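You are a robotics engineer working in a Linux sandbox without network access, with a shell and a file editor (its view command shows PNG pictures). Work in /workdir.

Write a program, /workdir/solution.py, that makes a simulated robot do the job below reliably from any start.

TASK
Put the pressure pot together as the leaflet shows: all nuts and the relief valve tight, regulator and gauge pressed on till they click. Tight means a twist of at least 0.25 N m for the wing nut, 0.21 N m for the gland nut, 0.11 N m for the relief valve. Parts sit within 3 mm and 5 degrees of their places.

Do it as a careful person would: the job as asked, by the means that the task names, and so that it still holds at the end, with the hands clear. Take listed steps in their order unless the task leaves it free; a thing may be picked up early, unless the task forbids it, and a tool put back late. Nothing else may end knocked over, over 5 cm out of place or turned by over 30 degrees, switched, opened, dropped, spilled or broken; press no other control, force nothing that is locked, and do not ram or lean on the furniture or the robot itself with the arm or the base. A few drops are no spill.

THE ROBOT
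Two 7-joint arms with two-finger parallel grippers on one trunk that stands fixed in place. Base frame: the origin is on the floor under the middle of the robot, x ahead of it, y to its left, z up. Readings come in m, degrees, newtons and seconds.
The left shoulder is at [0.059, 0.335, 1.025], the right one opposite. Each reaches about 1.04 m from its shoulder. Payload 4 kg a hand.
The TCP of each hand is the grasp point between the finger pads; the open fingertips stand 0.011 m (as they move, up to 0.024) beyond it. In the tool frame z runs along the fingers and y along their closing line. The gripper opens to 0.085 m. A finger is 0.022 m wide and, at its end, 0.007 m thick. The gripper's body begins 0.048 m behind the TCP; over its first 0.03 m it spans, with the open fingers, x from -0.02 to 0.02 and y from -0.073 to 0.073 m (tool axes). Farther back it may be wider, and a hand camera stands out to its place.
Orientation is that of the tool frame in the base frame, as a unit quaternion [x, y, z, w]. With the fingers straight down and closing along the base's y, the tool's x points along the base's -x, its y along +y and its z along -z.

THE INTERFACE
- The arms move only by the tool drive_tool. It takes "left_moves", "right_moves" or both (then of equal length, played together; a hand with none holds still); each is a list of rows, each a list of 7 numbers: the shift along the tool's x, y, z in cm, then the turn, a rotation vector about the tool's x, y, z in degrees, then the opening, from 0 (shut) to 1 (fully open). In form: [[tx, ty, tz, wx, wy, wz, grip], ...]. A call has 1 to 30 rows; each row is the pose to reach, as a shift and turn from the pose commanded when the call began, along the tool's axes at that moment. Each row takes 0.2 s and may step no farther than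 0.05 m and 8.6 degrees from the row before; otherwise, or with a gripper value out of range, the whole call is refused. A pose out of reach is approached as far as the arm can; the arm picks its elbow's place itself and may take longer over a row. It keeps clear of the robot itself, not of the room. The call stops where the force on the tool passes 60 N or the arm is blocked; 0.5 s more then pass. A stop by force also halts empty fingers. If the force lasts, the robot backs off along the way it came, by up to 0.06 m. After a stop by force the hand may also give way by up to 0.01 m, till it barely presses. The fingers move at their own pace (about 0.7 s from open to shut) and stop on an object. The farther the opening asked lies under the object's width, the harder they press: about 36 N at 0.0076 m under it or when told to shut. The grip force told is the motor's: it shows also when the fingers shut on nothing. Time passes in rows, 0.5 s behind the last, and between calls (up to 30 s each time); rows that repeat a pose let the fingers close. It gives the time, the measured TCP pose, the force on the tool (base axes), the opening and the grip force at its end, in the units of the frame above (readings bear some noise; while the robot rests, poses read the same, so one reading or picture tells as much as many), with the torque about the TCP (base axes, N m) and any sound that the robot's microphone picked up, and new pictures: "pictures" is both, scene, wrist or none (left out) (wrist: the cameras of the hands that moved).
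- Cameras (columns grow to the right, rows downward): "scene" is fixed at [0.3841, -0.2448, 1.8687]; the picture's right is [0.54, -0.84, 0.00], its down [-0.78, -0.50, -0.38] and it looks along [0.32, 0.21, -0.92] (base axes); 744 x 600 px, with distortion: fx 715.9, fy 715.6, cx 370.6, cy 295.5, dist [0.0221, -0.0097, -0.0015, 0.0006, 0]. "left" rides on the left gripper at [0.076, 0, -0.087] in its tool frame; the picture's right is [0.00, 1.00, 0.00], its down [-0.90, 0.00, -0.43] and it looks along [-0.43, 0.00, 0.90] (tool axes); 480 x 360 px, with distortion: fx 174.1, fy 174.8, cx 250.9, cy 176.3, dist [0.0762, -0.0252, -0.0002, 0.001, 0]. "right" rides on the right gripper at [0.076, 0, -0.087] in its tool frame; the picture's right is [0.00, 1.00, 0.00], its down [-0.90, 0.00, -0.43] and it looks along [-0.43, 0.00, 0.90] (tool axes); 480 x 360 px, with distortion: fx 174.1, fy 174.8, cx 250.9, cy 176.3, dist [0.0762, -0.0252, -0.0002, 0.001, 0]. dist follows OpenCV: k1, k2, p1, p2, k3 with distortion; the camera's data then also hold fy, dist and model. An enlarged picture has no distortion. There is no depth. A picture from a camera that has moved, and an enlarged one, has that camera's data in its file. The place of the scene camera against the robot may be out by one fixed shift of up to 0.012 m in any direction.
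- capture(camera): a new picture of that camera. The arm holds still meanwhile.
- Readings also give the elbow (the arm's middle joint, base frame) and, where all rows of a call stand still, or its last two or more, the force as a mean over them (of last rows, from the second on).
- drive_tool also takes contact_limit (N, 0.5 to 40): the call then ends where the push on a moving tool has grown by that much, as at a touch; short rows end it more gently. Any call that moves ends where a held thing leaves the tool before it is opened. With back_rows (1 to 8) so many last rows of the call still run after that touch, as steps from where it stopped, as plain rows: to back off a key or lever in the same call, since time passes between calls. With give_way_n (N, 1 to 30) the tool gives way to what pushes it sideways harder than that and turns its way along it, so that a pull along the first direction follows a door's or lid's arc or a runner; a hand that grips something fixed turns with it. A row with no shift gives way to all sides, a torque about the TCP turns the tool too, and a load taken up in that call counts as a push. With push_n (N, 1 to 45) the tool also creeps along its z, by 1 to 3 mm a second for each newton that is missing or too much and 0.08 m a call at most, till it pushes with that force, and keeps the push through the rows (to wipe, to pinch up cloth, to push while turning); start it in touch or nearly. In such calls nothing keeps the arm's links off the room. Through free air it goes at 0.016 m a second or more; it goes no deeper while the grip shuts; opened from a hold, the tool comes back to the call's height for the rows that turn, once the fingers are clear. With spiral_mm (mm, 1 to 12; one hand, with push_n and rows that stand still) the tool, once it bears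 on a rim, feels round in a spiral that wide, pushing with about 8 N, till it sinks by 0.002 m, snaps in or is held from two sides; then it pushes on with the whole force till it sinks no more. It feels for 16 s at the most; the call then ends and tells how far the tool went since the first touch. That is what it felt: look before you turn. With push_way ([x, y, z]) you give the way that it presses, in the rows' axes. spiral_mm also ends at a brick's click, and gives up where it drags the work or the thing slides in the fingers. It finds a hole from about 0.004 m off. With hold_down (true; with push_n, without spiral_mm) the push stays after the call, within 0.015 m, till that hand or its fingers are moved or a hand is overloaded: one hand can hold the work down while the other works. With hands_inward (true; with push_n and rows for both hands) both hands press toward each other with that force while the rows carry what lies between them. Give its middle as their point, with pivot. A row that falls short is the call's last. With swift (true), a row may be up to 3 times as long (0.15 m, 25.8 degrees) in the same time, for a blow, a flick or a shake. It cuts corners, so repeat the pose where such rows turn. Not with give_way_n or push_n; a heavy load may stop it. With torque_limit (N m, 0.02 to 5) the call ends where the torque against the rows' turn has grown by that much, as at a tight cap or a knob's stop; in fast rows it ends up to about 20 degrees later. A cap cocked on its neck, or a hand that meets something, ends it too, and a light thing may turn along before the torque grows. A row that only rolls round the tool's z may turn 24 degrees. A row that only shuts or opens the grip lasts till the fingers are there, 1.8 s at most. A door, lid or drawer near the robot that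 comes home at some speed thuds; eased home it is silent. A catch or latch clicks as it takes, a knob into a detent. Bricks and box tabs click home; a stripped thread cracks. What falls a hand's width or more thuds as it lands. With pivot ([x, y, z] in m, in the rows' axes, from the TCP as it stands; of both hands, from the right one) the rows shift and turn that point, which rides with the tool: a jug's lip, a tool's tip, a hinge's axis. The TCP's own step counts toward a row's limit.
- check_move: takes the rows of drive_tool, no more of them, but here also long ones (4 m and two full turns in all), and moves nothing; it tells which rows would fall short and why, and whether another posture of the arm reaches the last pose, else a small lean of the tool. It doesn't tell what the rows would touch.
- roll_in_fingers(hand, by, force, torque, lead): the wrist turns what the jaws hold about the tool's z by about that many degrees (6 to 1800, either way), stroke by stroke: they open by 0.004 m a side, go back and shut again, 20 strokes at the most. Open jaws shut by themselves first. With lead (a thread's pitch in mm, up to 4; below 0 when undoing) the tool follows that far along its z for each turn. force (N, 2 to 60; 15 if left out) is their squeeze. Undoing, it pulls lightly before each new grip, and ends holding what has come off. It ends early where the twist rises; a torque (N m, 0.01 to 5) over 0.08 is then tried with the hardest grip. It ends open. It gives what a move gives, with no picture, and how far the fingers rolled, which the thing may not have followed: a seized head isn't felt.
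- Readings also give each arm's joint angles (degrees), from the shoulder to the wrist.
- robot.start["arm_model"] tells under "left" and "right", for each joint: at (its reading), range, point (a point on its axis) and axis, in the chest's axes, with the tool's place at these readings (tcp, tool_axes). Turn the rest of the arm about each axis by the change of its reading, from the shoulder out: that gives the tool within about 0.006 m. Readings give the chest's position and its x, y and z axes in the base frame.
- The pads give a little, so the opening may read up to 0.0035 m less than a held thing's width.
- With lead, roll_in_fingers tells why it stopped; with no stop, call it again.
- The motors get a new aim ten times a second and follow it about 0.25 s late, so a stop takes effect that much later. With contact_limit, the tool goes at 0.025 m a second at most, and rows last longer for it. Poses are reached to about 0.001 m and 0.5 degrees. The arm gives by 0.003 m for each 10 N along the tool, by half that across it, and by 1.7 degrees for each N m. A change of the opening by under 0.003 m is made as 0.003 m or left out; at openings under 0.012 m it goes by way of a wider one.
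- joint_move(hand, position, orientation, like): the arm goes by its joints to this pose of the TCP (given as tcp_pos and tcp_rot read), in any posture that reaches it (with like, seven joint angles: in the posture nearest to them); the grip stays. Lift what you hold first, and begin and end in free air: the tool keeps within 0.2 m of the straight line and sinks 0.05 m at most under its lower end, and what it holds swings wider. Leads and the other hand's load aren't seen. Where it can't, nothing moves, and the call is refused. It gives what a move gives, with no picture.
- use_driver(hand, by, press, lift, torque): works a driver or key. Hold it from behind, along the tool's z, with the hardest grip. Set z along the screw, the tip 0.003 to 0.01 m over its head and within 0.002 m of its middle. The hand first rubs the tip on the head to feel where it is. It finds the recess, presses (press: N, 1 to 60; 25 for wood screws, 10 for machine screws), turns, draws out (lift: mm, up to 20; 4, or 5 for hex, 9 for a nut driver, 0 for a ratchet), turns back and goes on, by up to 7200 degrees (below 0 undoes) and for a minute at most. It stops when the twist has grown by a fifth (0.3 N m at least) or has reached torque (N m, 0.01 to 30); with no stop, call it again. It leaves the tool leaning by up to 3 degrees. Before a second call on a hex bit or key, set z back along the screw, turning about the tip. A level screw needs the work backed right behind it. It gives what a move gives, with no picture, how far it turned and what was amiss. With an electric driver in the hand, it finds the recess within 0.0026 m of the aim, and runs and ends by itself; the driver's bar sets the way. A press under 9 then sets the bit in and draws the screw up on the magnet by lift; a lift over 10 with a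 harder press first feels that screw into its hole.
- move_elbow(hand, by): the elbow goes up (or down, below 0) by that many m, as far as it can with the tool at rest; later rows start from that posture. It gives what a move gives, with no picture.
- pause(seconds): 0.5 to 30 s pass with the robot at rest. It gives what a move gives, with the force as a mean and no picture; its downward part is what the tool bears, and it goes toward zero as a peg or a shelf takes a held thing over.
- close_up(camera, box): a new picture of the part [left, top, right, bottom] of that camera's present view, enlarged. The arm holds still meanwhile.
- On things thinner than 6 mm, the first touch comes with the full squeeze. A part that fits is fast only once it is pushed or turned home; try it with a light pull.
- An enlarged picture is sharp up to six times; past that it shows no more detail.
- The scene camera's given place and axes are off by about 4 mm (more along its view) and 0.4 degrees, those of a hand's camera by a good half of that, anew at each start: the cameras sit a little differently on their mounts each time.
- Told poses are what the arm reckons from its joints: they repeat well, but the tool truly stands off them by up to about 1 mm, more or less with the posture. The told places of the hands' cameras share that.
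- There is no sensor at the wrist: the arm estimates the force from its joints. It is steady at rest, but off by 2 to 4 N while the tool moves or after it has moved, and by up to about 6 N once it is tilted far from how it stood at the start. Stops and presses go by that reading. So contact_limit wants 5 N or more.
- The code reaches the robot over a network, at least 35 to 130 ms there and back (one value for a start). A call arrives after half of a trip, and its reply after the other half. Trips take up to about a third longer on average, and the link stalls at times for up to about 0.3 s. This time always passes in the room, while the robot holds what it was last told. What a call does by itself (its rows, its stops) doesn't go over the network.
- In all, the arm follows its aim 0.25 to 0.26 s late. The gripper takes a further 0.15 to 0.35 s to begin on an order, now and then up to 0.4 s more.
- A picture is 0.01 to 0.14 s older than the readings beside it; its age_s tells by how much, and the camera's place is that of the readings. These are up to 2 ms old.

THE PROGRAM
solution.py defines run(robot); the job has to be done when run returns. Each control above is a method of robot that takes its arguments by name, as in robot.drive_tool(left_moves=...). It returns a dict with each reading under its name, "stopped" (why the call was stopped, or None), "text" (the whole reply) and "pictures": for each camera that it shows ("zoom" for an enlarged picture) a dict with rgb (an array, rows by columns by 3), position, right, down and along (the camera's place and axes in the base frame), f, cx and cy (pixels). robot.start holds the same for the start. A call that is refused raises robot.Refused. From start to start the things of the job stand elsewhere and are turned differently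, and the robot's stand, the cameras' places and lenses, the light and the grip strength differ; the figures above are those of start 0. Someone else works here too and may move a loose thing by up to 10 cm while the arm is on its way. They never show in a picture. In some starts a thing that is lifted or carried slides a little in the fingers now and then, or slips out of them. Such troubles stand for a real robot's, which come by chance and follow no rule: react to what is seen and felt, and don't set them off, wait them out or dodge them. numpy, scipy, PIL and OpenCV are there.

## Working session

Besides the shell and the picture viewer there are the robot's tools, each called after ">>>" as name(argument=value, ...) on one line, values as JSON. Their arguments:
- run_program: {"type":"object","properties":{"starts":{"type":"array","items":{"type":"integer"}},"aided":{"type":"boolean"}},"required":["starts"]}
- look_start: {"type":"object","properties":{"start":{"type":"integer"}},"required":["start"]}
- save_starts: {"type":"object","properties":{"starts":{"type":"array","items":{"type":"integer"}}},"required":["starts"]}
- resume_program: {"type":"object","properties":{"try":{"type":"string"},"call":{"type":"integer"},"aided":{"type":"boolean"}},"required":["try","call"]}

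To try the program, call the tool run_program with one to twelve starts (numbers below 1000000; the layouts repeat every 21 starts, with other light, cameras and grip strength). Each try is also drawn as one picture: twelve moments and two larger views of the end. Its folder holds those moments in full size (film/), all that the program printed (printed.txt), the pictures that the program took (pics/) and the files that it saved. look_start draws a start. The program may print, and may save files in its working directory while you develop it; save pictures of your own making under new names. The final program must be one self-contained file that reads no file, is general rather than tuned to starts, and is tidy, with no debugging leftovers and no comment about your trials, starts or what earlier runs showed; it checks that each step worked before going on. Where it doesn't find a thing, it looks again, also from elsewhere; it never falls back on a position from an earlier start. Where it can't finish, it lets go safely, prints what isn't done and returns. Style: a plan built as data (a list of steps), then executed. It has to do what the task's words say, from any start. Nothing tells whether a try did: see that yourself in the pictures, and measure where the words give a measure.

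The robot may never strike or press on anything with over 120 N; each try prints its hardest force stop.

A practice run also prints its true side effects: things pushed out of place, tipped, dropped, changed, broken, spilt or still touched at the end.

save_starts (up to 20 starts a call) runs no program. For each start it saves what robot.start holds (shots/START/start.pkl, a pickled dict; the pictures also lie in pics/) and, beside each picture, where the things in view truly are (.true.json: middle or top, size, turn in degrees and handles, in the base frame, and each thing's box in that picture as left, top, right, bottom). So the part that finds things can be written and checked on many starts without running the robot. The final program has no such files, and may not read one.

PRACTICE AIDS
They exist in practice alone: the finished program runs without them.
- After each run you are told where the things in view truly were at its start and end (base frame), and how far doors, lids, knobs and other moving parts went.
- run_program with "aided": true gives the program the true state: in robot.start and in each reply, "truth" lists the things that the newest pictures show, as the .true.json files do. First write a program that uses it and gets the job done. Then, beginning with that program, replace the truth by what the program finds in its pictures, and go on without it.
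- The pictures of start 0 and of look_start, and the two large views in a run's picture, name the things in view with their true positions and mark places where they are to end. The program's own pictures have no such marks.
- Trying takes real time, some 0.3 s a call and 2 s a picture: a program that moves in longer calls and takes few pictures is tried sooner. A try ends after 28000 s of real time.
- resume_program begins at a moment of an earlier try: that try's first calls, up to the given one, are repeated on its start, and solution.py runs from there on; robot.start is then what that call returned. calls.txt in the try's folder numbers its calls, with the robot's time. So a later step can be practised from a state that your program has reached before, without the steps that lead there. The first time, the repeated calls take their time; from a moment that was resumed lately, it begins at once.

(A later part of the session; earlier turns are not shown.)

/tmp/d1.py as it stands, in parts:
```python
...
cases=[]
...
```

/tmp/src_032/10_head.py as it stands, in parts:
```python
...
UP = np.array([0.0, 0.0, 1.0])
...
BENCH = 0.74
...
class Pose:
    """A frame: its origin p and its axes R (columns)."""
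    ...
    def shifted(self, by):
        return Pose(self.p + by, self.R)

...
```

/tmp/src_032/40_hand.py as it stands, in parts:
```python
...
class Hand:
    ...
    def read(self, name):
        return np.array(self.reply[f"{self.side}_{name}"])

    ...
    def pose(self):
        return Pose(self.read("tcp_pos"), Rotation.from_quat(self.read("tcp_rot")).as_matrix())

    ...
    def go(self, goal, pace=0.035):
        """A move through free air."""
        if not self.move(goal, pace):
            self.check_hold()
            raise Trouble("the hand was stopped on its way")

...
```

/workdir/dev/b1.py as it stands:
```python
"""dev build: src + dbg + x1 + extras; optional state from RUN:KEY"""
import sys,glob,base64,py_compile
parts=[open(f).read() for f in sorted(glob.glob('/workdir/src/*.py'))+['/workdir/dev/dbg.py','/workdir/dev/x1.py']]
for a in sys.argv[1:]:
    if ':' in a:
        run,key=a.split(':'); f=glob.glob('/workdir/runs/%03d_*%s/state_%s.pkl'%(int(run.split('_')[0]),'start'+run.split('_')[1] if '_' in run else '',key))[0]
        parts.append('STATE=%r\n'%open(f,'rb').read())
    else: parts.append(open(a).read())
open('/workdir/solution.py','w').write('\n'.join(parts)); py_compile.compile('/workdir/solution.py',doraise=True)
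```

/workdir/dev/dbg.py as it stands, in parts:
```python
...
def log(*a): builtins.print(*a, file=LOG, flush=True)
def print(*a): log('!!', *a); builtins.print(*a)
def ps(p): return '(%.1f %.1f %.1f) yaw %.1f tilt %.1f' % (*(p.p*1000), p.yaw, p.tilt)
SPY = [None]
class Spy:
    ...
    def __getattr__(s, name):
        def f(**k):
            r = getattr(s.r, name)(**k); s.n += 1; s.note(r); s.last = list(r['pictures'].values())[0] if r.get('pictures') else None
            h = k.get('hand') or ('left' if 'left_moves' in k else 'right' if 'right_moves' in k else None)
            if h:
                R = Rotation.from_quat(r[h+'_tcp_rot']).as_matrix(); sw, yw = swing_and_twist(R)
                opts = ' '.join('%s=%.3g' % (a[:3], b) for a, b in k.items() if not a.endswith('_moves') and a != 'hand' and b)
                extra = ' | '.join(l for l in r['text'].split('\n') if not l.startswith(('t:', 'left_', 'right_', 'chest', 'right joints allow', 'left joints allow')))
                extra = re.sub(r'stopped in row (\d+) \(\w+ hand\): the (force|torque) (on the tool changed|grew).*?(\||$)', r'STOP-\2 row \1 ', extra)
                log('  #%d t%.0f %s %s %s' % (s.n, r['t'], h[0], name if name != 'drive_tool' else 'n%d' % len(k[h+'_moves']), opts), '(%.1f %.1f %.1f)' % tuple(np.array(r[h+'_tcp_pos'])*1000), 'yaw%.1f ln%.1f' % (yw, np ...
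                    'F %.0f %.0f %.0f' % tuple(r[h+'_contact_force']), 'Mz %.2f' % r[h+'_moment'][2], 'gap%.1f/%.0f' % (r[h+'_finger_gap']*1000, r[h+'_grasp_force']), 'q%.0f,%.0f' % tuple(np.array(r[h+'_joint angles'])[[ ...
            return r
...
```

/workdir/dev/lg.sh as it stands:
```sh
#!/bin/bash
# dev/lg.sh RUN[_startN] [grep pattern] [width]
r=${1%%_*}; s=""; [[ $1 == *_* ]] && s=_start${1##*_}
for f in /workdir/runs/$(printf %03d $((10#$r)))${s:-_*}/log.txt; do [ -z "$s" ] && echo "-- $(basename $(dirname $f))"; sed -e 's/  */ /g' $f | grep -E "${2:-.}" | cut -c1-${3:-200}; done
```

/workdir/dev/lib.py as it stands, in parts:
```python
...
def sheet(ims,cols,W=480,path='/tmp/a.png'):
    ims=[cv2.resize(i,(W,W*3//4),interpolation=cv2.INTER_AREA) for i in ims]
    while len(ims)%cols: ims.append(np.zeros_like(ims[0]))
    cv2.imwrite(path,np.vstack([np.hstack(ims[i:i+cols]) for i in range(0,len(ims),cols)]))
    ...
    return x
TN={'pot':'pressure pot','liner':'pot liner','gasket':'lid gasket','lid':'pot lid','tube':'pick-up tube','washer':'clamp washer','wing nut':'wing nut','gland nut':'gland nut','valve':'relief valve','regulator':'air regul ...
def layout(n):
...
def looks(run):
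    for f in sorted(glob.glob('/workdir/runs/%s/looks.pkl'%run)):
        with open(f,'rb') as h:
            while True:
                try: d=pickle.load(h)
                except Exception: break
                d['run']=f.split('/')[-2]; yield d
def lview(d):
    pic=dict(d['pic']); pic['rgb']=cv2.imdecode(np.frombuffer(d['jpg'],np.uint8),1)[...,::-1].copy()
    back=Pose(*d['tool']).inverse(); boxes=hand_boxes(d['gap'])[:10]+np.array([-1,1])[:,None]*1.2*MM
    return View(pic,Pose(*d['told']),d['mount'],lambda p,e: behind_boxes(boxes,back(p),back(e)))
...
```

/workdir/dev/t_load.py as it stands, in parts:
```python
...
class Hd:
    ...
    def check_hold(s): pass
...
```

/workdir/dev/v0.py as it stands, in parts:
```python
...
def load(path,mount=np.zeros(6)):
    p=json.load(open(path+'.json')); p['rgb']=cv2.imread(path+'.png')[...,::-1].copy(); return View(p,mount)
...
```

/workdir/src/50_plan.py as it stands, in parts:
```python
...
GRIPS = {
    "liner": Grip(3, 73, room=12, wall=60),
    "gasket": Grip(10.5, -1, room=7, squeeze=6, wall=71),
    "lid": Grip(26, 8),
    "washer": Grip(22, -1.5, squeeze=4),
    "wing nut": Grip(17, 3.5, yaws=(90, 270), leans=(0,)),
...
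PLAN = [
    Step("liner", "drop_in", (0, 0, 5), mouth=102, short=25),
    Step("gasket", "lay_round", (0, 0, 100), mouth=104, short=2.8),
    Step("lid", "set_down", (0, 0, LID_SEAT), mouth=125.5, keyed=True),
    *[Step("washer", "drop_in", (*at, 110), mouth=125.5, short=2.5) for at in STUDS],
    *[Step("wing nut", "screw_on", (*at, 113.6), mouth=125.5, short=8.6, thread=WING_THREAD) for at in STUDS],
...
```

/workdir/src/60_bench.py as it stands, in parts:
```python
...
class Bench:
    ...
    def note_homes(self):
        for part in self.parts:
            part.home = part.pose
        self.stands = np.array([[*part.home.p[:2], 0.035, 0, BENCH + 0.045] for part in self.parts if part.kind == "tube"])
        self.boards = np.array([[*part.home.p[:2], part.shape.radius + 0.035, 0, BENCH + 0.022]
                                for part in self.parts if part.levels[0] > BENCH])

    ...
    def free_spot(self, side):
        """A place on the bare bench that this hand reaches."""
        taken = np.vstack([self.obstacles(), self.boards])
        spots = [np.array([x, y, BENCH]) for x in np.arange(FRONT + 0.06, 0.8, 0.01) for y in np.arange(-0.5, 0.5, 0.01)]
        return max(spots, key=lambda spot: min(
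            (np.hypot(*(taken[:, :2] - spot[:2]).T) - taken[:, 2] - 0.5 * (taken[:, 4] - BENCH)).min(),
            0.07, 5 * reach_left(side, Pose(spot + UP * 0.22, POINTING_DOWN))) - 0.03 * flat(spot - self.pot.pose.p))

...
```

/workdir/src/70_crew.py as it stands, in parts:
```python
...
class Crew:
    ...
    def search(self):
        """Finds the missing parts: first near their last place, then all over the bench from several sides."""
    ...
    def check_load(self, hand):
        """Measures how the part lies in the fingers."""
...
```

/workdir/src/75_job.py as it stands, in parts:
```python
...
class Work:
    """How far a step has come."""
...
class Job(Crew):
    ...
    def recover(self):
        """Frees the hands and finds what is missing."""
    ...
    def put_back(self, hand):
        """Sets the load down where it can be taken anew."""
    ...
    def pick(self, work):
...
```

```bash
cd /workdir && dev/lg.sh 035_136 '.' 140 | grep -A32 -m1 '!! trouble' | grep -v scan; echo; dev/lg.sh 035_141 '.' 140 | grep -A60 -m1 '!! trouble' | grep -v scan | grep -B14 -m2 '!!' | tail -15; dev/lg.sh 035_145 '.' 140 | grep -A30 -m1 '!! trouble' | grep -v '#'
```

```text
!! trouble: the washer slid in the fingers
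> recover
> put_back right
 #234 t361 r n10 (578.4 -255.7 925.5) yaw-165.2 ln0.3 F -0 2 1 Mz 0.02 gap21.1/18 q81,4 
 #235 t362 r n5 (578.7 -256.1 826.7) yaw-165.2 ln0.3 F 2 -0 2 Mz 0.18 gap21.1/17 q88,3 
 #236 t363 r n1 (578.6 -255.9 818.6) yaw-165.2 ln0.2 F 1 0 1 Mz 0.02 gap21.1/18 q88,3 
 #237 t364 r n1 (578.4 -255.4 809.2) yaw-165.2 ln0.3 F 0 -1 0 Mz -0.05 gap21.1/18 q88,3 
 #238 t366 r n1 con=7 (578.3 -255.5 781.5) yaw-165.2 ln0.3 F 1 -1 2 Mz 0.06 gap21.1/18 q90,3 STOP-force row 1 
 #239 t368 r n1 (578.3 -255.5 781.4) yaw-165.2 ln0.3 F 1 -1 2 Mz 0.06 gap32.8/0 q90,3 
 #240 t369 r n6 (578.4 -255.6 926.2) yaw-165.2 ln0.5 F 0 2 -1 Mz -0.03 gap85.1/0 q81,4 
 #241 t372 r n8 (552.7 -25.4 975.8) yaw-148.0 ln10.1 F 1 -2 -0 Mz 0.03 gap85.1/0 q76,-5 
 fit59 locate closed pot (570.7 -15.7 740.1) yaw 9.9 tilt 0.0 q0.90 d-0.8-0.1+0.2 TRUE+0.3+0.7-0.1 y+0 t0
 fit60 sight closed pot (570.7 -15.7 740.0) yaw 9.9 tilt 0.0 q0.89 d-0.0+0.0+0.0 TRUE+0.3+0.7+0.0 y+0 t0
> search
> pick washer
 #244 t380 r n12 (579.9 -255.9 925.8) yaw150.0 ln0.2 F -1 2 -1 Mz -0.03 gap31.7/0 q81,-35 
 #245 t382 r n5 (579.4 -255.5 832.7) yaw150.1 ln0.3 F 1 -0 0 Mz 0.02 gap31.7/0 q87,-35 
 fit61 locate washer (578.9 -243.5 748.1) yaw 0.0 tilt 0.0 q0.92 d-3.5+2.5-7.9 TRUE+0.1-0.5-0.1 y-0 t0
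 #248 t385 r n1 (578.9 -244.1 833.4) yaw150.1 ln0.4 F -0 -1 -0 Mz 0.11 gap31.7/0 q87,-36 
 fit62 locate washer (578.8 -243.7 748.1) yaw -0.0 tilt 0.0 q0.96 d-0.1-0.0-0.0 TRUE+0.2-0.3-0.1 y-0 t0
 #251 t387 r n2 (579.1 -242.8 791.0) yaw150.1 ln0.2 F 1 1 3 Mz -0.01 gap31.7/0 q88,-36 
 fit63 locate washer (578.8 -243.6 748.0) yaw -0.0 tilt 0.0 q0.92 d-0.1+0.1-0.1 TRUE+0.2-0.4+0.0 y-0 t0
 fit64 settle washer (578.8 -243.7 748.1) yaw -0.0 tilt 0.0 q0.94 d+0.1-0.0+0.1 TRUE+0.2-0.3-0.1 y-0 t0
 fit65 settle washer (578.8 -243.6 748.0) yaw -0.0 tilt 0.0 q0.92 d-0.1+0.0-0.0 TRUE+0.2-0.4+0.0 y-0 t0
 #254 t390 r n1 con=7 (578.5 -243.1 779.4) yaw150.1 ln0.3 F -0 -0 1 Mz 0.09 gap31.7/1 q89,-36 STOP-force row 1 
!! trouble: the fingers met something beside the washer
> recover
> search
> pick washer

 fit27 locate gasket (731.9 -292.0 750.6) yaw -0.0 tilt 0.0 q0.61 d+1.3+0.3-0.2 TRUE+0.1-0.0-13.6 y-0 t5
 fit28 settle gasket (731.9 -292.2 750.8) yaw -0.0 tilt 0.0 q0.61 d+0.0-0.2+0.2 TRUE+0.1+0.2-13.8 y-0 t5
 fit29 settle gasket (731.8 -292.3 752.0) yaw -0.0 tilt 0.0 q0.58 d-0.1-0.1-0.0 TRUE+0.2+0.3-15.0 y-0 t5
 #116 t193 r n1 con=7 (696.0 -353.5 775.6) yaw149.9 ln0.2 F 2 -0 -1 Mz 0.22 gap24.0/0 q60,-22 
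 #117 t194 r n1 (696.0 -353.6 776.0) yaw149.8 ln0.0 F 2 -0 -1 Mz 0.23 gap8.4/33 q60,-22 
 tries 0.29 0.26 0.30 0.94 0.94 0.57 0.53 0.43 0.07 0.94 0.68 0.52 0.52 0.10 0.45 0.55 0.46 0.40 0.07 0.94 0.70 0.50 0.54 0.26 0.45 0.38 0.3
 fit30 check_load gasket (736.0 -294.9 747.5) yaw 0.2 tilt 5.3 q0.94 d+4.2-2.5-4.4 TRUE+0.0-0.1-10.5 y-0 t5
 #120 t197 r n2 (697.0 -354.0 790.5) yaw149.9 ln0.2 F 0 -0 -2 Mz 0.19 gap8.4/33 q60,-22 
> line_up right gasket
> carry right 
 #121 t199 r n1 (695.8 -353.6 818.2) yaw149.9 ln0.1 F 0 -1 -1 Mz 0.01 gap8.4/33 q58,-23 
 #122 t201 r n10 (718.0 -233.4 817.8) yaw-156.5 ln5.5 F 2 -2 -2 Mz -0.09 gap8.4/33 q35,16 
 #123 t203 r n6 (718.5 -233.0 921.9) yaw-156.0 ln5.5 F 1 -1 -2 Mz -0.04 gap8.4/32 q20,16 
 #124 t206 r n9 (580.1 -78.9 927.4) yaw-156.0 ln5.4 F 2 0 -2 Mz -0.03 gap8.4/32 q60,-1 
!! trouble: the gasket slipped out of the fingers
!! trouble: the washer slipped out of the fingers
> recover
> search
 assign washer 0.38 TRUE+3.8+0.7-17.0 y+0 t26 | next ['0.80 (590 -259)']
> pick washer
 scan 0.72
 fit48 locate washer (678.0 -157.5 749.6) yaw -0.0 tilt 0.0 q0.46 d-1.3-2.0-6.4 TRUE-2.0+0.5-10.6 y+0 t26
 scan 0.60
 fit49 locate washer (678.0 -157.6 745.8) yaw 0.0 tilt 0.0 q0.38 d-1.5-1.7-3.8 TRUE-2.0+0.6-6.8 y+0 t26
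!! trouble: the washer isn't where it was
> recover
> search
 assign washer 0.39 TRUE+4.1+0.6-17.0 y+0 t26 | next ['0.85 (590 -259)']
> pick washer
 scan 0.48
 fit50 locate washer (677.7 -159.8 754.3) yaw -0.0 tilt 0.0 q0.42 d+1.0+0.9-1.7 TRUE-1.7+2.8-15.3 y+0 t26
!! trouble: the washer isn't where it was
> recover
> search
 assign washer 0.38 TRUE+4.5+0.7-17.0 y+0 t26 | next ['0.85 (590 -259)']
```

```bash
cd /workdir && python3 - <<'EOF'
exec(open('/workdir/dev/lib.py').read())
ims=[]
def get(run,pred):
    return [d for d in looks(run) if pred(d)]
a=get('035_start136',lambda d:d['n']>244)
ims+=[lview(a[0]).rgb[...,::-1],lview(a[2]).rgb[...,::-1]]
a=get('035_start145',lambda d:d['n']>200)
ims+=[lview(a[0]).rgb[...,::-1],lview(a[1]).rgb[...,::-1]]
a=get('035_start141',lambda d:d['n']>105)
ims+=[lview(a[1]).rgb[...,::-1]]
a=get('035_start141',lambda d:d['n']>125)
ims+=[lview(a[1]).rgb[...,::-1]]
sheet(ims,3,480)
print(a[1]['truth']['lid gasket'])
EOF
```

```text
[{'name': 'lid gasket', 'centre': [0.555, -0.022, 0.85], 'size': [0.153, 0.153, 0.004], 'yaw': -54.0, 'tilt': 5, 'foot_top_z': [0.842, 0.859]}]
```

View /tmp/a.png

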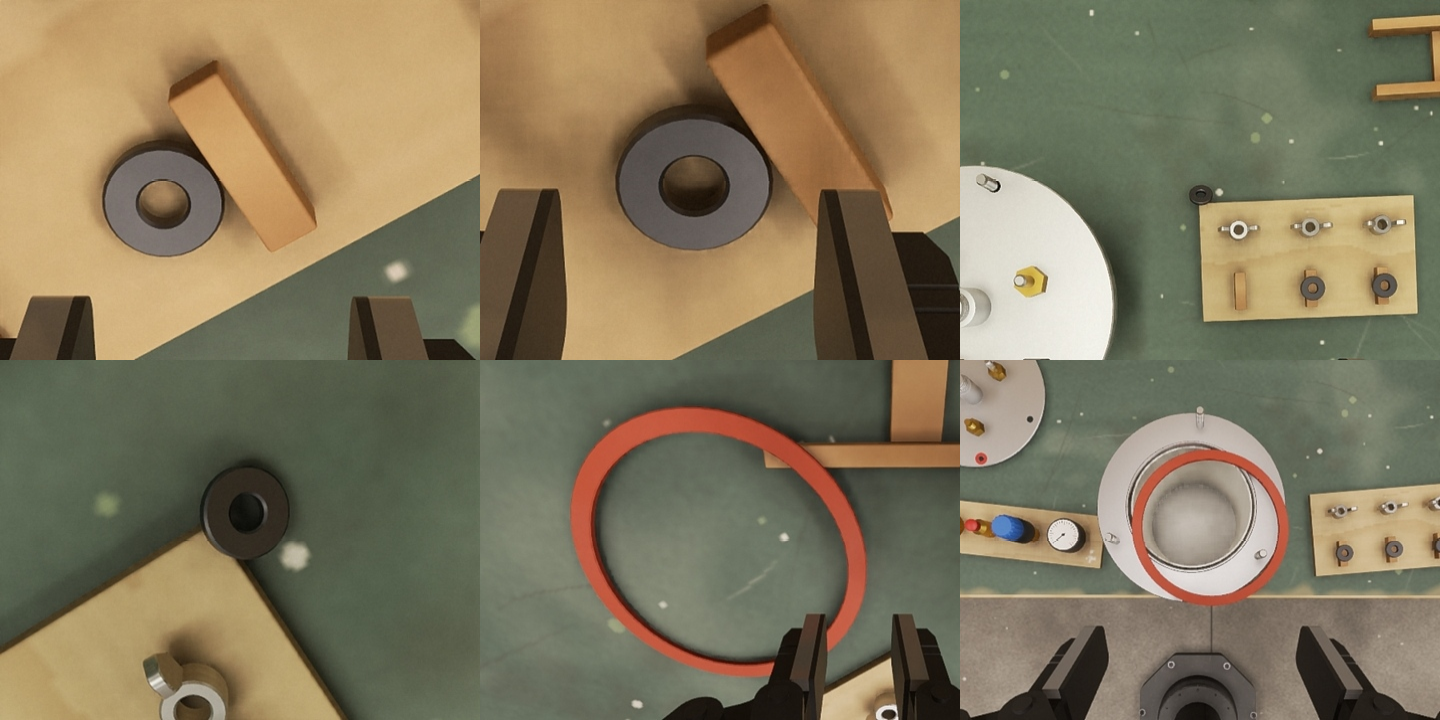

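```bash
cd /workdir
cat dev/drop.py; cat /tmp/d1.py; ls -la /tmp/cases.pkl; python3 - <<'EOF'
import pickle
C=pickle.load(open('/tmp/cases.pkl','rb'))
print(type(C[0]), [ (k, type(v).__name__) for k,v in C[0].items()] if isinstance(C[0],dict) else [type(x).__name__ for x in C[0]])
EOF
```

```text
def truth_of(kind, before):
    ts = SPY[0].fresh.get(TN[kind], [])
    ts = [t for t in ts if all(flat(np.array(t['centre']) - p) > 0.004 for p in before)]
    return ts[0] if ts else None

def run(robot):
    robot=Spy(robot); job=Job(robot); b=job.bench
    rng=np.random.default_rng(int(abs(robot.start['left_tcp_pos'][0])*1e6))
    try:
        job.prepare()
        for step in PLAN[:3]: job.do(step)
        save_state(job,3,next=3)
        for k,(step,part) in enumerate(list(zip(PLAN,b.parts))[3:]):
            try:
                work=Work(step,part); hand=job.pick(work); load=hand.load
                h=rng.choice([0.02,0.06,0.13,-1]) if part.kind!='tube' else rng.choice([0.03,0.14])
                way=np.sign(SHOULDERS[hand.side][1])
                spot=b.free_spot(hand.side) if h>0 else job.pot.pose.p+toward(rng.uniform(0,360))*0.062+UP*0.11
                if h>0 and spot[0]<0.64: spot=np.array([0.70,way*rng.uniform(0.15,0.4),BENCH])
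                hh=h if h>0 else 0.035
                R=hand.aim.R@load.pose.R
                v=unit((job.pot.pose.p-spot)*[1,1,0])*(0.012 if h>0 else 0.004)
                start=Pose(spot+UP*hh-v*2,R)@load.pose.inverse()
                job.travel(hand,start)
                rows=[]
                for i in range(1,6):
                    s=hand.aim.inverse()@start.shifted(v*i); rows.append([*(100*s.p),0,0,0,min(1,(load.gap+0.02)/FULL)])
                hand.reply=robot.drive_tool(**{hand.side+'_moves':np.array(rows).tolist()}); hand.aim=hand.pose; hand.at_rest=False; hand.landings=0
                hand.load=None; hand.opening=FULL
                others=[b.place_of(p).p for p in b.parts if p.kind==part.kind and p is not part]
                part.pose=Pose(spot); part.missing=True
                job.raise_camera(hand,np.array([np.clip(spot[0]-0.1,0.5,0.7),spot[1],BENCH+0.38]))
                corners=np.array([(x,y,0) for x in (1,-1) for y in (1,-1)])
                job.look(hand,spot+corners*0.15); t=truth_of(part.kind,others)
                if not t: job.look(hand,spot+corners*0.5); t=truth_of(part.kind,others)
                if not t: log('DROP',part.kind,'h%.0f'%(h*1000),'gone'); part.pose=None; part.missing=False; continue
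                c=np.array(t['centre']); log('DROP',part.kind,'h%.0f'%(h*1000),'went %.0f'%(flat(c-spot)*1000),'tilt',t['tilt'],'z',t['foot_top_z'],'at',t['centre'][:2],'yaw',t['yaw'])
                part.pose=Pose([*c[:2],t['foot_top_z'][0]-(0.13 if part.kind=='tube' else 0)]); part.missing=False
                if c[2]>0.7 and 0.4<c[0]<0.85:
                    for roll in (180,90,270):
                        tool=Pose(c+UP*0.075,tool_axes(bearing(hand.side,c)+roll))
                        tool=tool.at_height(max(tool.p[2],b.safe_height(tool,tool)))
                        if reach_left(hand.side,tool)>0:
                            job.travel(hand,tool); job.look(hand,c+BALL*(0.09 if part.kind=='tube' else 0.045))
                save_state(job,4+k,next=4+k)
            except Trouble as e:
                log('!!',part.kind,e)
                for h_ in job.hands.values(): h_.load=None
                part.missing=False
        log('ALL DONE')
    except Exception:
        log('FAILED',traceback.format_exc()); builtins.print('FAILED')
    job.clear_hands(); robot.capture(camera='scene')
exec(open('/workdir/dev/lib.py').read())
import re
cases=[]
for f in sorted(glob.glob('/workdir/runs/031*/log.txt')):
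    run=f.split('/')[-2]; L=[d for d in looks(run) if d['who'][1]=='run']
    drops=[l for l in open(f) if l.startswith('DROP') and 'gone' not in l]
    groups=[]
    for d in L:
        wide=d['tool'][0][2]>0.98 and abs(d['tool'][1][2,2])<0.95
        if wide and (not groups or groups[-1]['close'] or np.abs(groups[-1]['wide'][0]['tool'][0]-d['tool'][0]).max()>1e-4): groups.append(dict(wide=[],close=[]))
        groups[-1]['wide' if wide else 'close'].append(d)
    for l in drops:
        kind=l[5:l.index(' h')]; at=np.array(eval(l[l.index(' at ')+4:l.index(' yaw')]))
        for g in groups:
            ts=[t for t in g['wide'][-1]['truth'].get(TN[kind],[]) if np.abs(np.array(t['centre'][:2])-at).max()<1e-4]
            if ts and not g.get('used'): g['used']=1; cases.append(dict(g,kind=kind,t=ts[0],run=run)); break
pickle.dump(cases,open('/tmp/cases.pkl','wb')); print(len(cases)); print(cases[-1]['t'])
ims=[]
for i,c in enumerate(cases):
    if c['t']['tilt']>10 and c['close']:
        print(i,c['run'],c['kind'],c['t']['tilt'],c['t']['yaw'],c['t']['foot_top_z'],len(c['close']))
        im=np.ascontiguousarray(lview(c['close'][0]).rgb[...,::-1]); cv2.putText(im,'%d %s'%(i,c['kind']),(4,20),0,0.7,(0,255,255),2); ims.append(im)
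sheet(ims[:16],4,340)
-rw-r--r-- 1 agent agent 12418785 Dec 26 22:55 /tmp/cases.pkl
<class 'dict'> [('wide', 'list'), ('close', 'list'), ('used', 'int'), ('kind', 'str'), ('t', 'dict'), ('run', 'str')]
```

```bash
cd /workdir && cp /tmp/cases.pkl dev/cases.pkl && python3 - <<'EOF'
exec(open('/workdir/dev/lib.py').read())
C=pickle.load(open('dev/cases.pkl','rb'))
by={}
for i,c in enumerate(C): by.setdefault(c['kind'],[]).append('%d:t%d z%.0f-%.0f'%(i,c['t']['tilt'],*(np.array(c['t']['foot_top_z'])*1000-740)))
for k,v in by.items(): print(k,' | '.join(v))
ims=[]
for kind in ('valve','gauge','regulator','wing nut','gland nut','tube'):
    for i,c in enumerate(C):
        if c['kind']==kind and c['t']['tilt']>10 and c['close']:
            im=lview(c['close'][0]).rgb[...,::-1]
            if kind!='tube': im=im[60:300,80:400]
            im=np.ascontiguousarray(im); cv2.putText(im,'%d t%d'%(i,c['t']['tilt']),(4,20),0,0.7,(0,255,255),2); ims.append(im)
print(len(ims)); sheet(ims[:25],5,300)
EOF
```

```text
washer 0:t0 z110-114 | 1:t0 z0-4 | 2:t0 z0-4 | 4:t1 z113-118 | 5:t0 z0-4 | 6:t0 z4-8 | 15:t0 z0-4 | 16:t0 z0-4 | 17:t0 z110-114 | 26:t0 z110-114 | 27:t0 z0-4 | 28:t0 z0-4 | 37:t0 z0-4 | 38:t0 z110-114 | 39:t0 z110-114 | 47:t0 z0-4 | 48:t12 z-1-9 | 49:t0 z4-8
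wing nut 3:t0 z0-20 | 7:t0 z0-20 | 8:t27 z105-141 | 9:t0 z8-28 | 18:t0 z0-20 | 19:t0 z0-20 | 20:t90 z-5-21 | 29:t0 z0-20 | 30:t0 z0-20 | 31:t4 z-1-22 | 40:t0 z110-130 | 41:t0 z8-28 | 50:t0 z0-20 | 51:t0 z110-130 | 52:t0 z110-130
tube 10:t88 z-7-22 | 21:t88 z-7-21 | 32:t88 z-6-21 | 42:t0 z0-152 | 53:t88 z-6-21
gland nut 11:t0 z0-15 | 22:t0 z0-15 | 33:t0 z0-15 | 43:t18 z109-135 | 54:t0 z0-15
valve 12:t1 z113-149 | 23:t90 z-4-24 | 34:t0 z0-36 | 44:t90 z106-134 | 55:t90 z-2-22
gauge 13:t63 z-8-60 | 24:t90 z109-152 | 35:t0 z0-37 | 45:t0 z114-151 | 56:t0 z0-37
regulator 14:t90 z-10-35 | 25:t90 z-750--705 | 36:t90 z-10-35 | 46:t90 z-10-35
14
```

View /tmp/a.png

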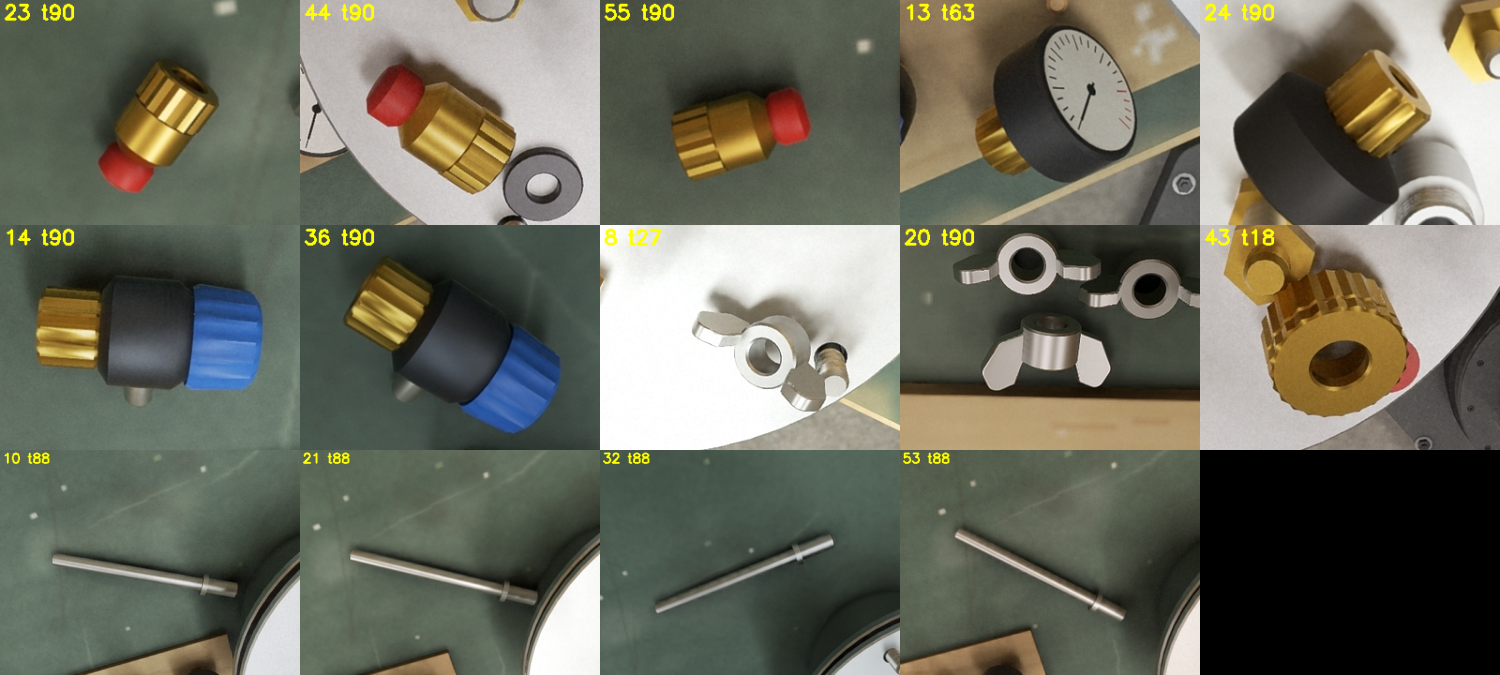

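```bash
cd /workdir && cat > dev/pinch.py <<'EOF'

import dataclasses
def run(robot):
    robot=Spy(robot); job=Job(robot); b=job.bench
    try:
        job.search(); b.note_homes()
        for k,variants in ((3,[(-1.5,4),(0,4),(-3,4),(-1.5,2),(-1.5,8),(-1.5,99)]),(1,[(-1,6),(-1,4),(-3,6),(-1,99)])):
            step,part=PLAN[k],b.parts[k]; g0=GRIPS[step.kind]
            hand=job.pick(Work(step,part))
            spot=b.free_spot(hand.side) if k==3 else None
            if k==3: part.home=Pose(spot)
            else: part.home=Pose((0.70,-0.215,BENCH)) if 0 else Pose(b.free_spot(hand.side))
            log('SPOT',ps(part.home))
            job.put_back(hand)
            for tips,sq in variants:
                GRIPS[step.kind]=dataclasses.replace(g0,tips=tips,squeeze=sq)
                try:
                    hand=job.pick(Work(step,part)); g=hand.gap; p0=hand.load.pose
                    hand.go(hand.aim.shifted(UP*0.02)); hand.go(hand.aim.shifted((0.05,0.03,0))); hand.go(hand.aim.shifted((-0.05,-0.03,0))); robot.pause(seconds=6)
                    try: job.check_load(hand)
                    except Trouble as e: log('   ',e)
                    log('RESULT',step.kind,tips,sq,'gap %.1f %.1f'%(g*1000,hand.gap*1000),'force',hand.read('grasp_force'),'moved',np.round((hand.load.pose.p-p0.p)*1000,1),'tilt %.1f'%(hand.pose@hand.load.pose).tilt)
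                    hand.check_hold(); job.put_back(hand)
                except Trouble as e:
                    log('RESULT',step.kind,tips,sq,'TROUBLE',e); job.recover()
        log('ALL DONE')
    except Exception:
        log('FAILED',traceback.format_exc()); builtins.print('FAILED')
EOF
python3 dev/b1.py dev/pinch.py
```

```text
(no output)
```

>>> run_program(starts=[135,139,140], aided=true)

```text
start 135: the program ran to its end; ended at 303 s after 238 calls; force stops 0; side effects: none; picture: runs/036_start135/film.png
truly, at the start (base frame, m): pressure pot middle [0.694, -0.022, 0.803], turned -97.0 degrees; pot liner middle [0.809, -0.222, 0.787], turned -91.0 degrees; lid gasket middle [0.773, -0.397, 0.754], turned -96.0 degrees; pot lid middle [0.77, 0.244, 0.757], turned -91.0 degrees; pick-up tube middle [0.569, 0.377, 0.824], turned -87.0 degrees; clamp washer middle [0.579, -0.189, 0.758], turned -102.0 degrees; clamp washer middle [0.566, -0.253, 0.758], turned -102.0 degrees; clamp washer middle [0.553, -0.316, 0.758], turned -102.0 degrees; wing nut middle [0.633, -0.2, 0.758], turned -102.0 degrees; wing nut middle [0.62, -0.264, 0.758], turned -102.0 degrees; wing nut middle [0.607, -0.327, 0.758], turned -102.0 degrees; gland nut middle [0.573, 0.314, 0.756], turned -87.0 degrees; relief valve middle [0.576, 0.262, 0.766], turned -87.0 degrees; air regulator middle [0.578, 0.214, 0.777], turned -87.0 degrees; air gauge middle [0.582, 0.148, 0.766], turned -87.0 degrees; fittings block middle [0.576, 0.257, 0.762], turned -87.0 degrees
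truly, at the end (base frame, m): pressure pot middle [0.694, -0.022, 0.803], turned -97.0 degrees; pot liner middle [0.809, -0.222, 0.787], turned -91.0 degrees; lid gasket middle [0.596, -0.483, 0.742], turned -149.0 degrees; pot lid middle [0.77, 0.244, 0.757], turned -91.0 degrees; pick-up tube middle [0.569, 0.377, 0.824], turned -87.0 degrees; clamp washer middle [0.579, -0.189, 0.758], turned -102.0 degrees; clamp washer middle [0.566, -0.253, 0.758], turned -102.0 degrees; clamp washer middle [0.562, -0.397, 0.742], turned -112.0 degrees; wing nut middle [0.633, -0.2, 0.758], turned -102.0 degrees; wing nut middle [0.62, -0.264, 0.758], turned -102.0 degrees; wing nut middle [0.607, -0.327, 0.758], turned -102.0 degrees; gland nut middle [0.573, 0.314, 0.756], turned -87.0 degrees; relief valve middle [0.576, 0.262, 0.766], turned -87.0 degrees; air regulator middle [0.578, 0.214, 0.777], turned -87.0 degrees; air gauge middle [0.582, 0.148, 0.766], turned -87.0 degrees; gasket rest middle [0.772, -0.396, 0.746], turned -97.0 degrees

start 139: the program ran to its end; ended at 56 s after 26 calls; force stops 0; side effects: none; picture: runs/036_start139/film.png
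truly, at the start (base frame, m): pressure pot middle [0.748, -0.004, 0.803], turned -84.0 degrees; pot liner middle [0.784, -0.206, 0.787], turned -117.0 degrees; lid gasket middle [0.722, -0.424, 0.754], turned -92.0 degrees; pot lid middle [0.762, 0.254, 0.757], turned -94.0 degrees; pick-up tube middle [0.575, 0.328, 0.824], turned -93.0 degrees; clamp washer middle [0.542, -0.183, 0.758], turned -92.0 degrees; clamp washer middle [0.539, -0.248, 0.758], turned -92.0 degrees; clamp washer middle [0.537, -0.313, 0.758], turned -92.0 degrees; wing nut middle [0.597, -0.186, 0.758], turned -92.0 degrees; wing nut middle [0.594, -0.251, 0.758], turned -92.0 degrees; wing nut middle [0.591, -0.316, 0.758], turned -92.0 degrees; gland nut middle [0.572, 0.265, 0.756], turned -93.0 degrees; relief valve middle [0.569, 0.213, 0.766], turned -93.0 degrees; air regulator middle [0.567, 0.165, 0.777], turned -93.0 degrees; air gauge middle [0.564, 0.098, 0.766], turned -93.0 degrees; nut board middle [0.567, -0.249, 0.748], turned -92.0 degrees
truly, at the end (base frame, m): pressure pot middle [0.748, -0.004, 0.803], turned -84.0 degrees; pot liner middle [0.784, -0.206, 0.787], turned -117.0 degrees; lid gasket middle [0.722, -0.424, 0.754], turned -92.0 degrees; pot lid middle [0.762, 0.254, 0.757], turned -94.0 degrees; pick-up tube middle [0.575, 0.328, 0.824], turned -93.0 degrees; clamp washer middle [0.543, -0.18, 0.758], turned -93.0 degrees; clamp washer middle [0.54, -0.245, 0.758], turned -93.0 degrees; clamp washer middle [0.54, -0.319, 0.756], turned -109.0 degrees; wing nut middle [0.598, -0.183, 0.758], turned -93.0 degrees; wing nut middle [0.595, -0.248, 0.758], turned -93.0 degrees; wing nut middle [0.592, -0.313, 0.758], turned -93.0 degrees; gland nut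 middle [0.572, 0.265, 0.756], turned -93.0 degrees; relief valve middle [0.569, 0.213, 0.766], turned -93.0 degrees; air regulator middle [0.567, 0.165, 0.777], turned -93.0 degrees; air gauge middle [0.564, 0.098, 0.766], turned -93.0 degrees; nut board middle [0.568, -0.246, 0.748], turned -93.0 degrees
FAILED

start 140: the program ran to its end; ended at 55 s after 28 calls; force stops 0; side effects: none; picture: runs/036_start140/film.png
truly, at the start (base frame, m): pressure pot middle [0.761, 0.02, 0.803], turned -77.0 degrees; pot liner middle [0.796, -0.203, 0.787], turned -115.0 degrees; lid gasket middle [0.761, -0.416, 0.754], turned -108.0 degrees; pot lid middle [0.766, 0.27, 0.757], turned -73.0 degrees; pick-up tube middle [0.587, 0.42, 0.824], turned -93.0 degrees; clamp washer middle [0.554, -0.191, 0.758], turned -94.0 degrees; clamp washer middle [0.549, -0.256, 0.758], turned -94.0 degrees; clamp washer middle [0.544, -0.321, 0.758], turned -94.0 degrees; wing nut middle [0.609, -0.196, 0.758], turned -94.0 degrees; wing nut middle [0.604, -0.26, 0.758], turned -94.0 degrees; wing nut middle [0.599, -0.325, 0.758], turned -94.0 degrees; gland nut middle [0.583, 0.357, 0.756], turned -93.0 degrees; relief valve middle [0.58, 0.305, 0.766], turned -93.0 degrees; air regulator middle [0.578, 0.256, 0.777], turned -93.0 degrees; air gauge middle [0.574, 0.19, 0.766], turned -93.0 degrees; fittings block middle [0.58, 0.3, 0.762], turned -93.0 degrees
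truly, at the end (base frame, m): pressure pot middle [0.761, 0.02, 0.803], turned -77.0 degrees; pot liner middle [0.796, -0.203, 0.787], turned -115.0 degrees; lid gasket middle [0.761, -0.416, 0.754], turned -108.0 degrees; pot lid middle [0.766, 0.27, 0.757], turned -73.0 degrees; pick-up tube middle [0.587, 0.42, 0.824], turned -93.0 degrees; clamp washer middle [0.554, -0.192, 0.758], turned -94.0 degrees; clamp washer middle [0.553, -0.251, 0.758], turned -90.0 degrees; clamp washer middle [0.545, -0.321, 0.758], turned -94.0 degrees; wing nut middle [0.609, -0.196, 0.758], turned -94.0 degrees; wing nut middle [0.604, -0.261, 0.758], turned -94.0 degrees; wing nut middle [0.599, -0.326, 0.758], turned -94.0 degrees; gland nut middle [0.583, 0.357, 0.756], turned -93.0 degrees; relief valve middle [0.58, 0.305, 0.766], turned -93.0 degrees; air regulator middle [0.578, 0.256, 0.777], turned -93.0 degrees; air gauge middle [0.574, 0.19, 0.766], turned -93.0 degrees; nut board middle [0.577, -0.259, 0.748], turned -94.0 degrees
FAILED
```

```bash
cd /workdir; dev/lg.sh 036 'RESULT|SPOT|FAILED|ALL DONE|Error|Trouble' 130
```

```text
-- 036_start135
SPOT (575.0 -460.0 740.0) yaw 0.0 tilt 0.0
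RESULT washer -1.5 4 gap 21.1 21.1 force 19.9 moved [0. 0. 0.] tilt 0.0
RESULT washer 0 4 TROUBLE the washer slipped out of the fingers
RESULT washer -3 4 TROUBLE the washer isn't where it was
RESULT washer -1.5 2 TROUBLE the fingers met something beside the washer
RESULT washer -1.5 8 TROUBLE the fingers didn't close on the washer
RESULT washer -1.5 99 TROUBLE the fingers didn't close on the washer
SPOT (595.0 -480.0 740.0) yaw 0.0 tilt 0.0
RESULT gasket -1 6 gap 10.6 10.6 force 25.2 moved [0. 0. 0.] tilt 0.2
RESULT gasket -1 4 gap 10.6 10.6 force 24.1 moved [0. 0. 0.] tilt 0.2
RESULT gasket -3 6 gap 9.9 9.9 force 27.7 moved [0. 0. 0.] tilt 0.4
RESULT gasket -1 99 gap 9.6 9.6 force 41.9 moved [0. 0. 0.] tilt 0.1
ALL DONE
-- 036_start139
FAILED Traceback (most recent call last):
 raise Trouble(f"the fingers didn't close on the {part.kind}")
<run_path>.Trouble: the fingers didn't close on the washer
-- 036_start140
FAILED Traceback (most recent call last):
 raise Trouble(f"the {self.load.part.kind} slipped out of the fingers")
<run_path>.Trouble: the washer slipped out of the fingers
```

```bash
cd /workdir; ls; wc src/*
```

```text
__pycache__
dev
pics
runs
shots
solution.py
src
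start0
   94   261  2372 src/10_head.py
  138  1088  7400 src/20_shapes.py
  226  1720 11759 src/30_vision.py
  239  1320 10665 src/40_hand.py
   70   490  3632 src/50_plan.py
  232  1709 13551 src/60_bench.py
  228  1380 11993 src/70_crew.py
  425  2274 21445 src/75_job.py
   13    40   376 src/80_run.py
 1665 10282 83193 total
```

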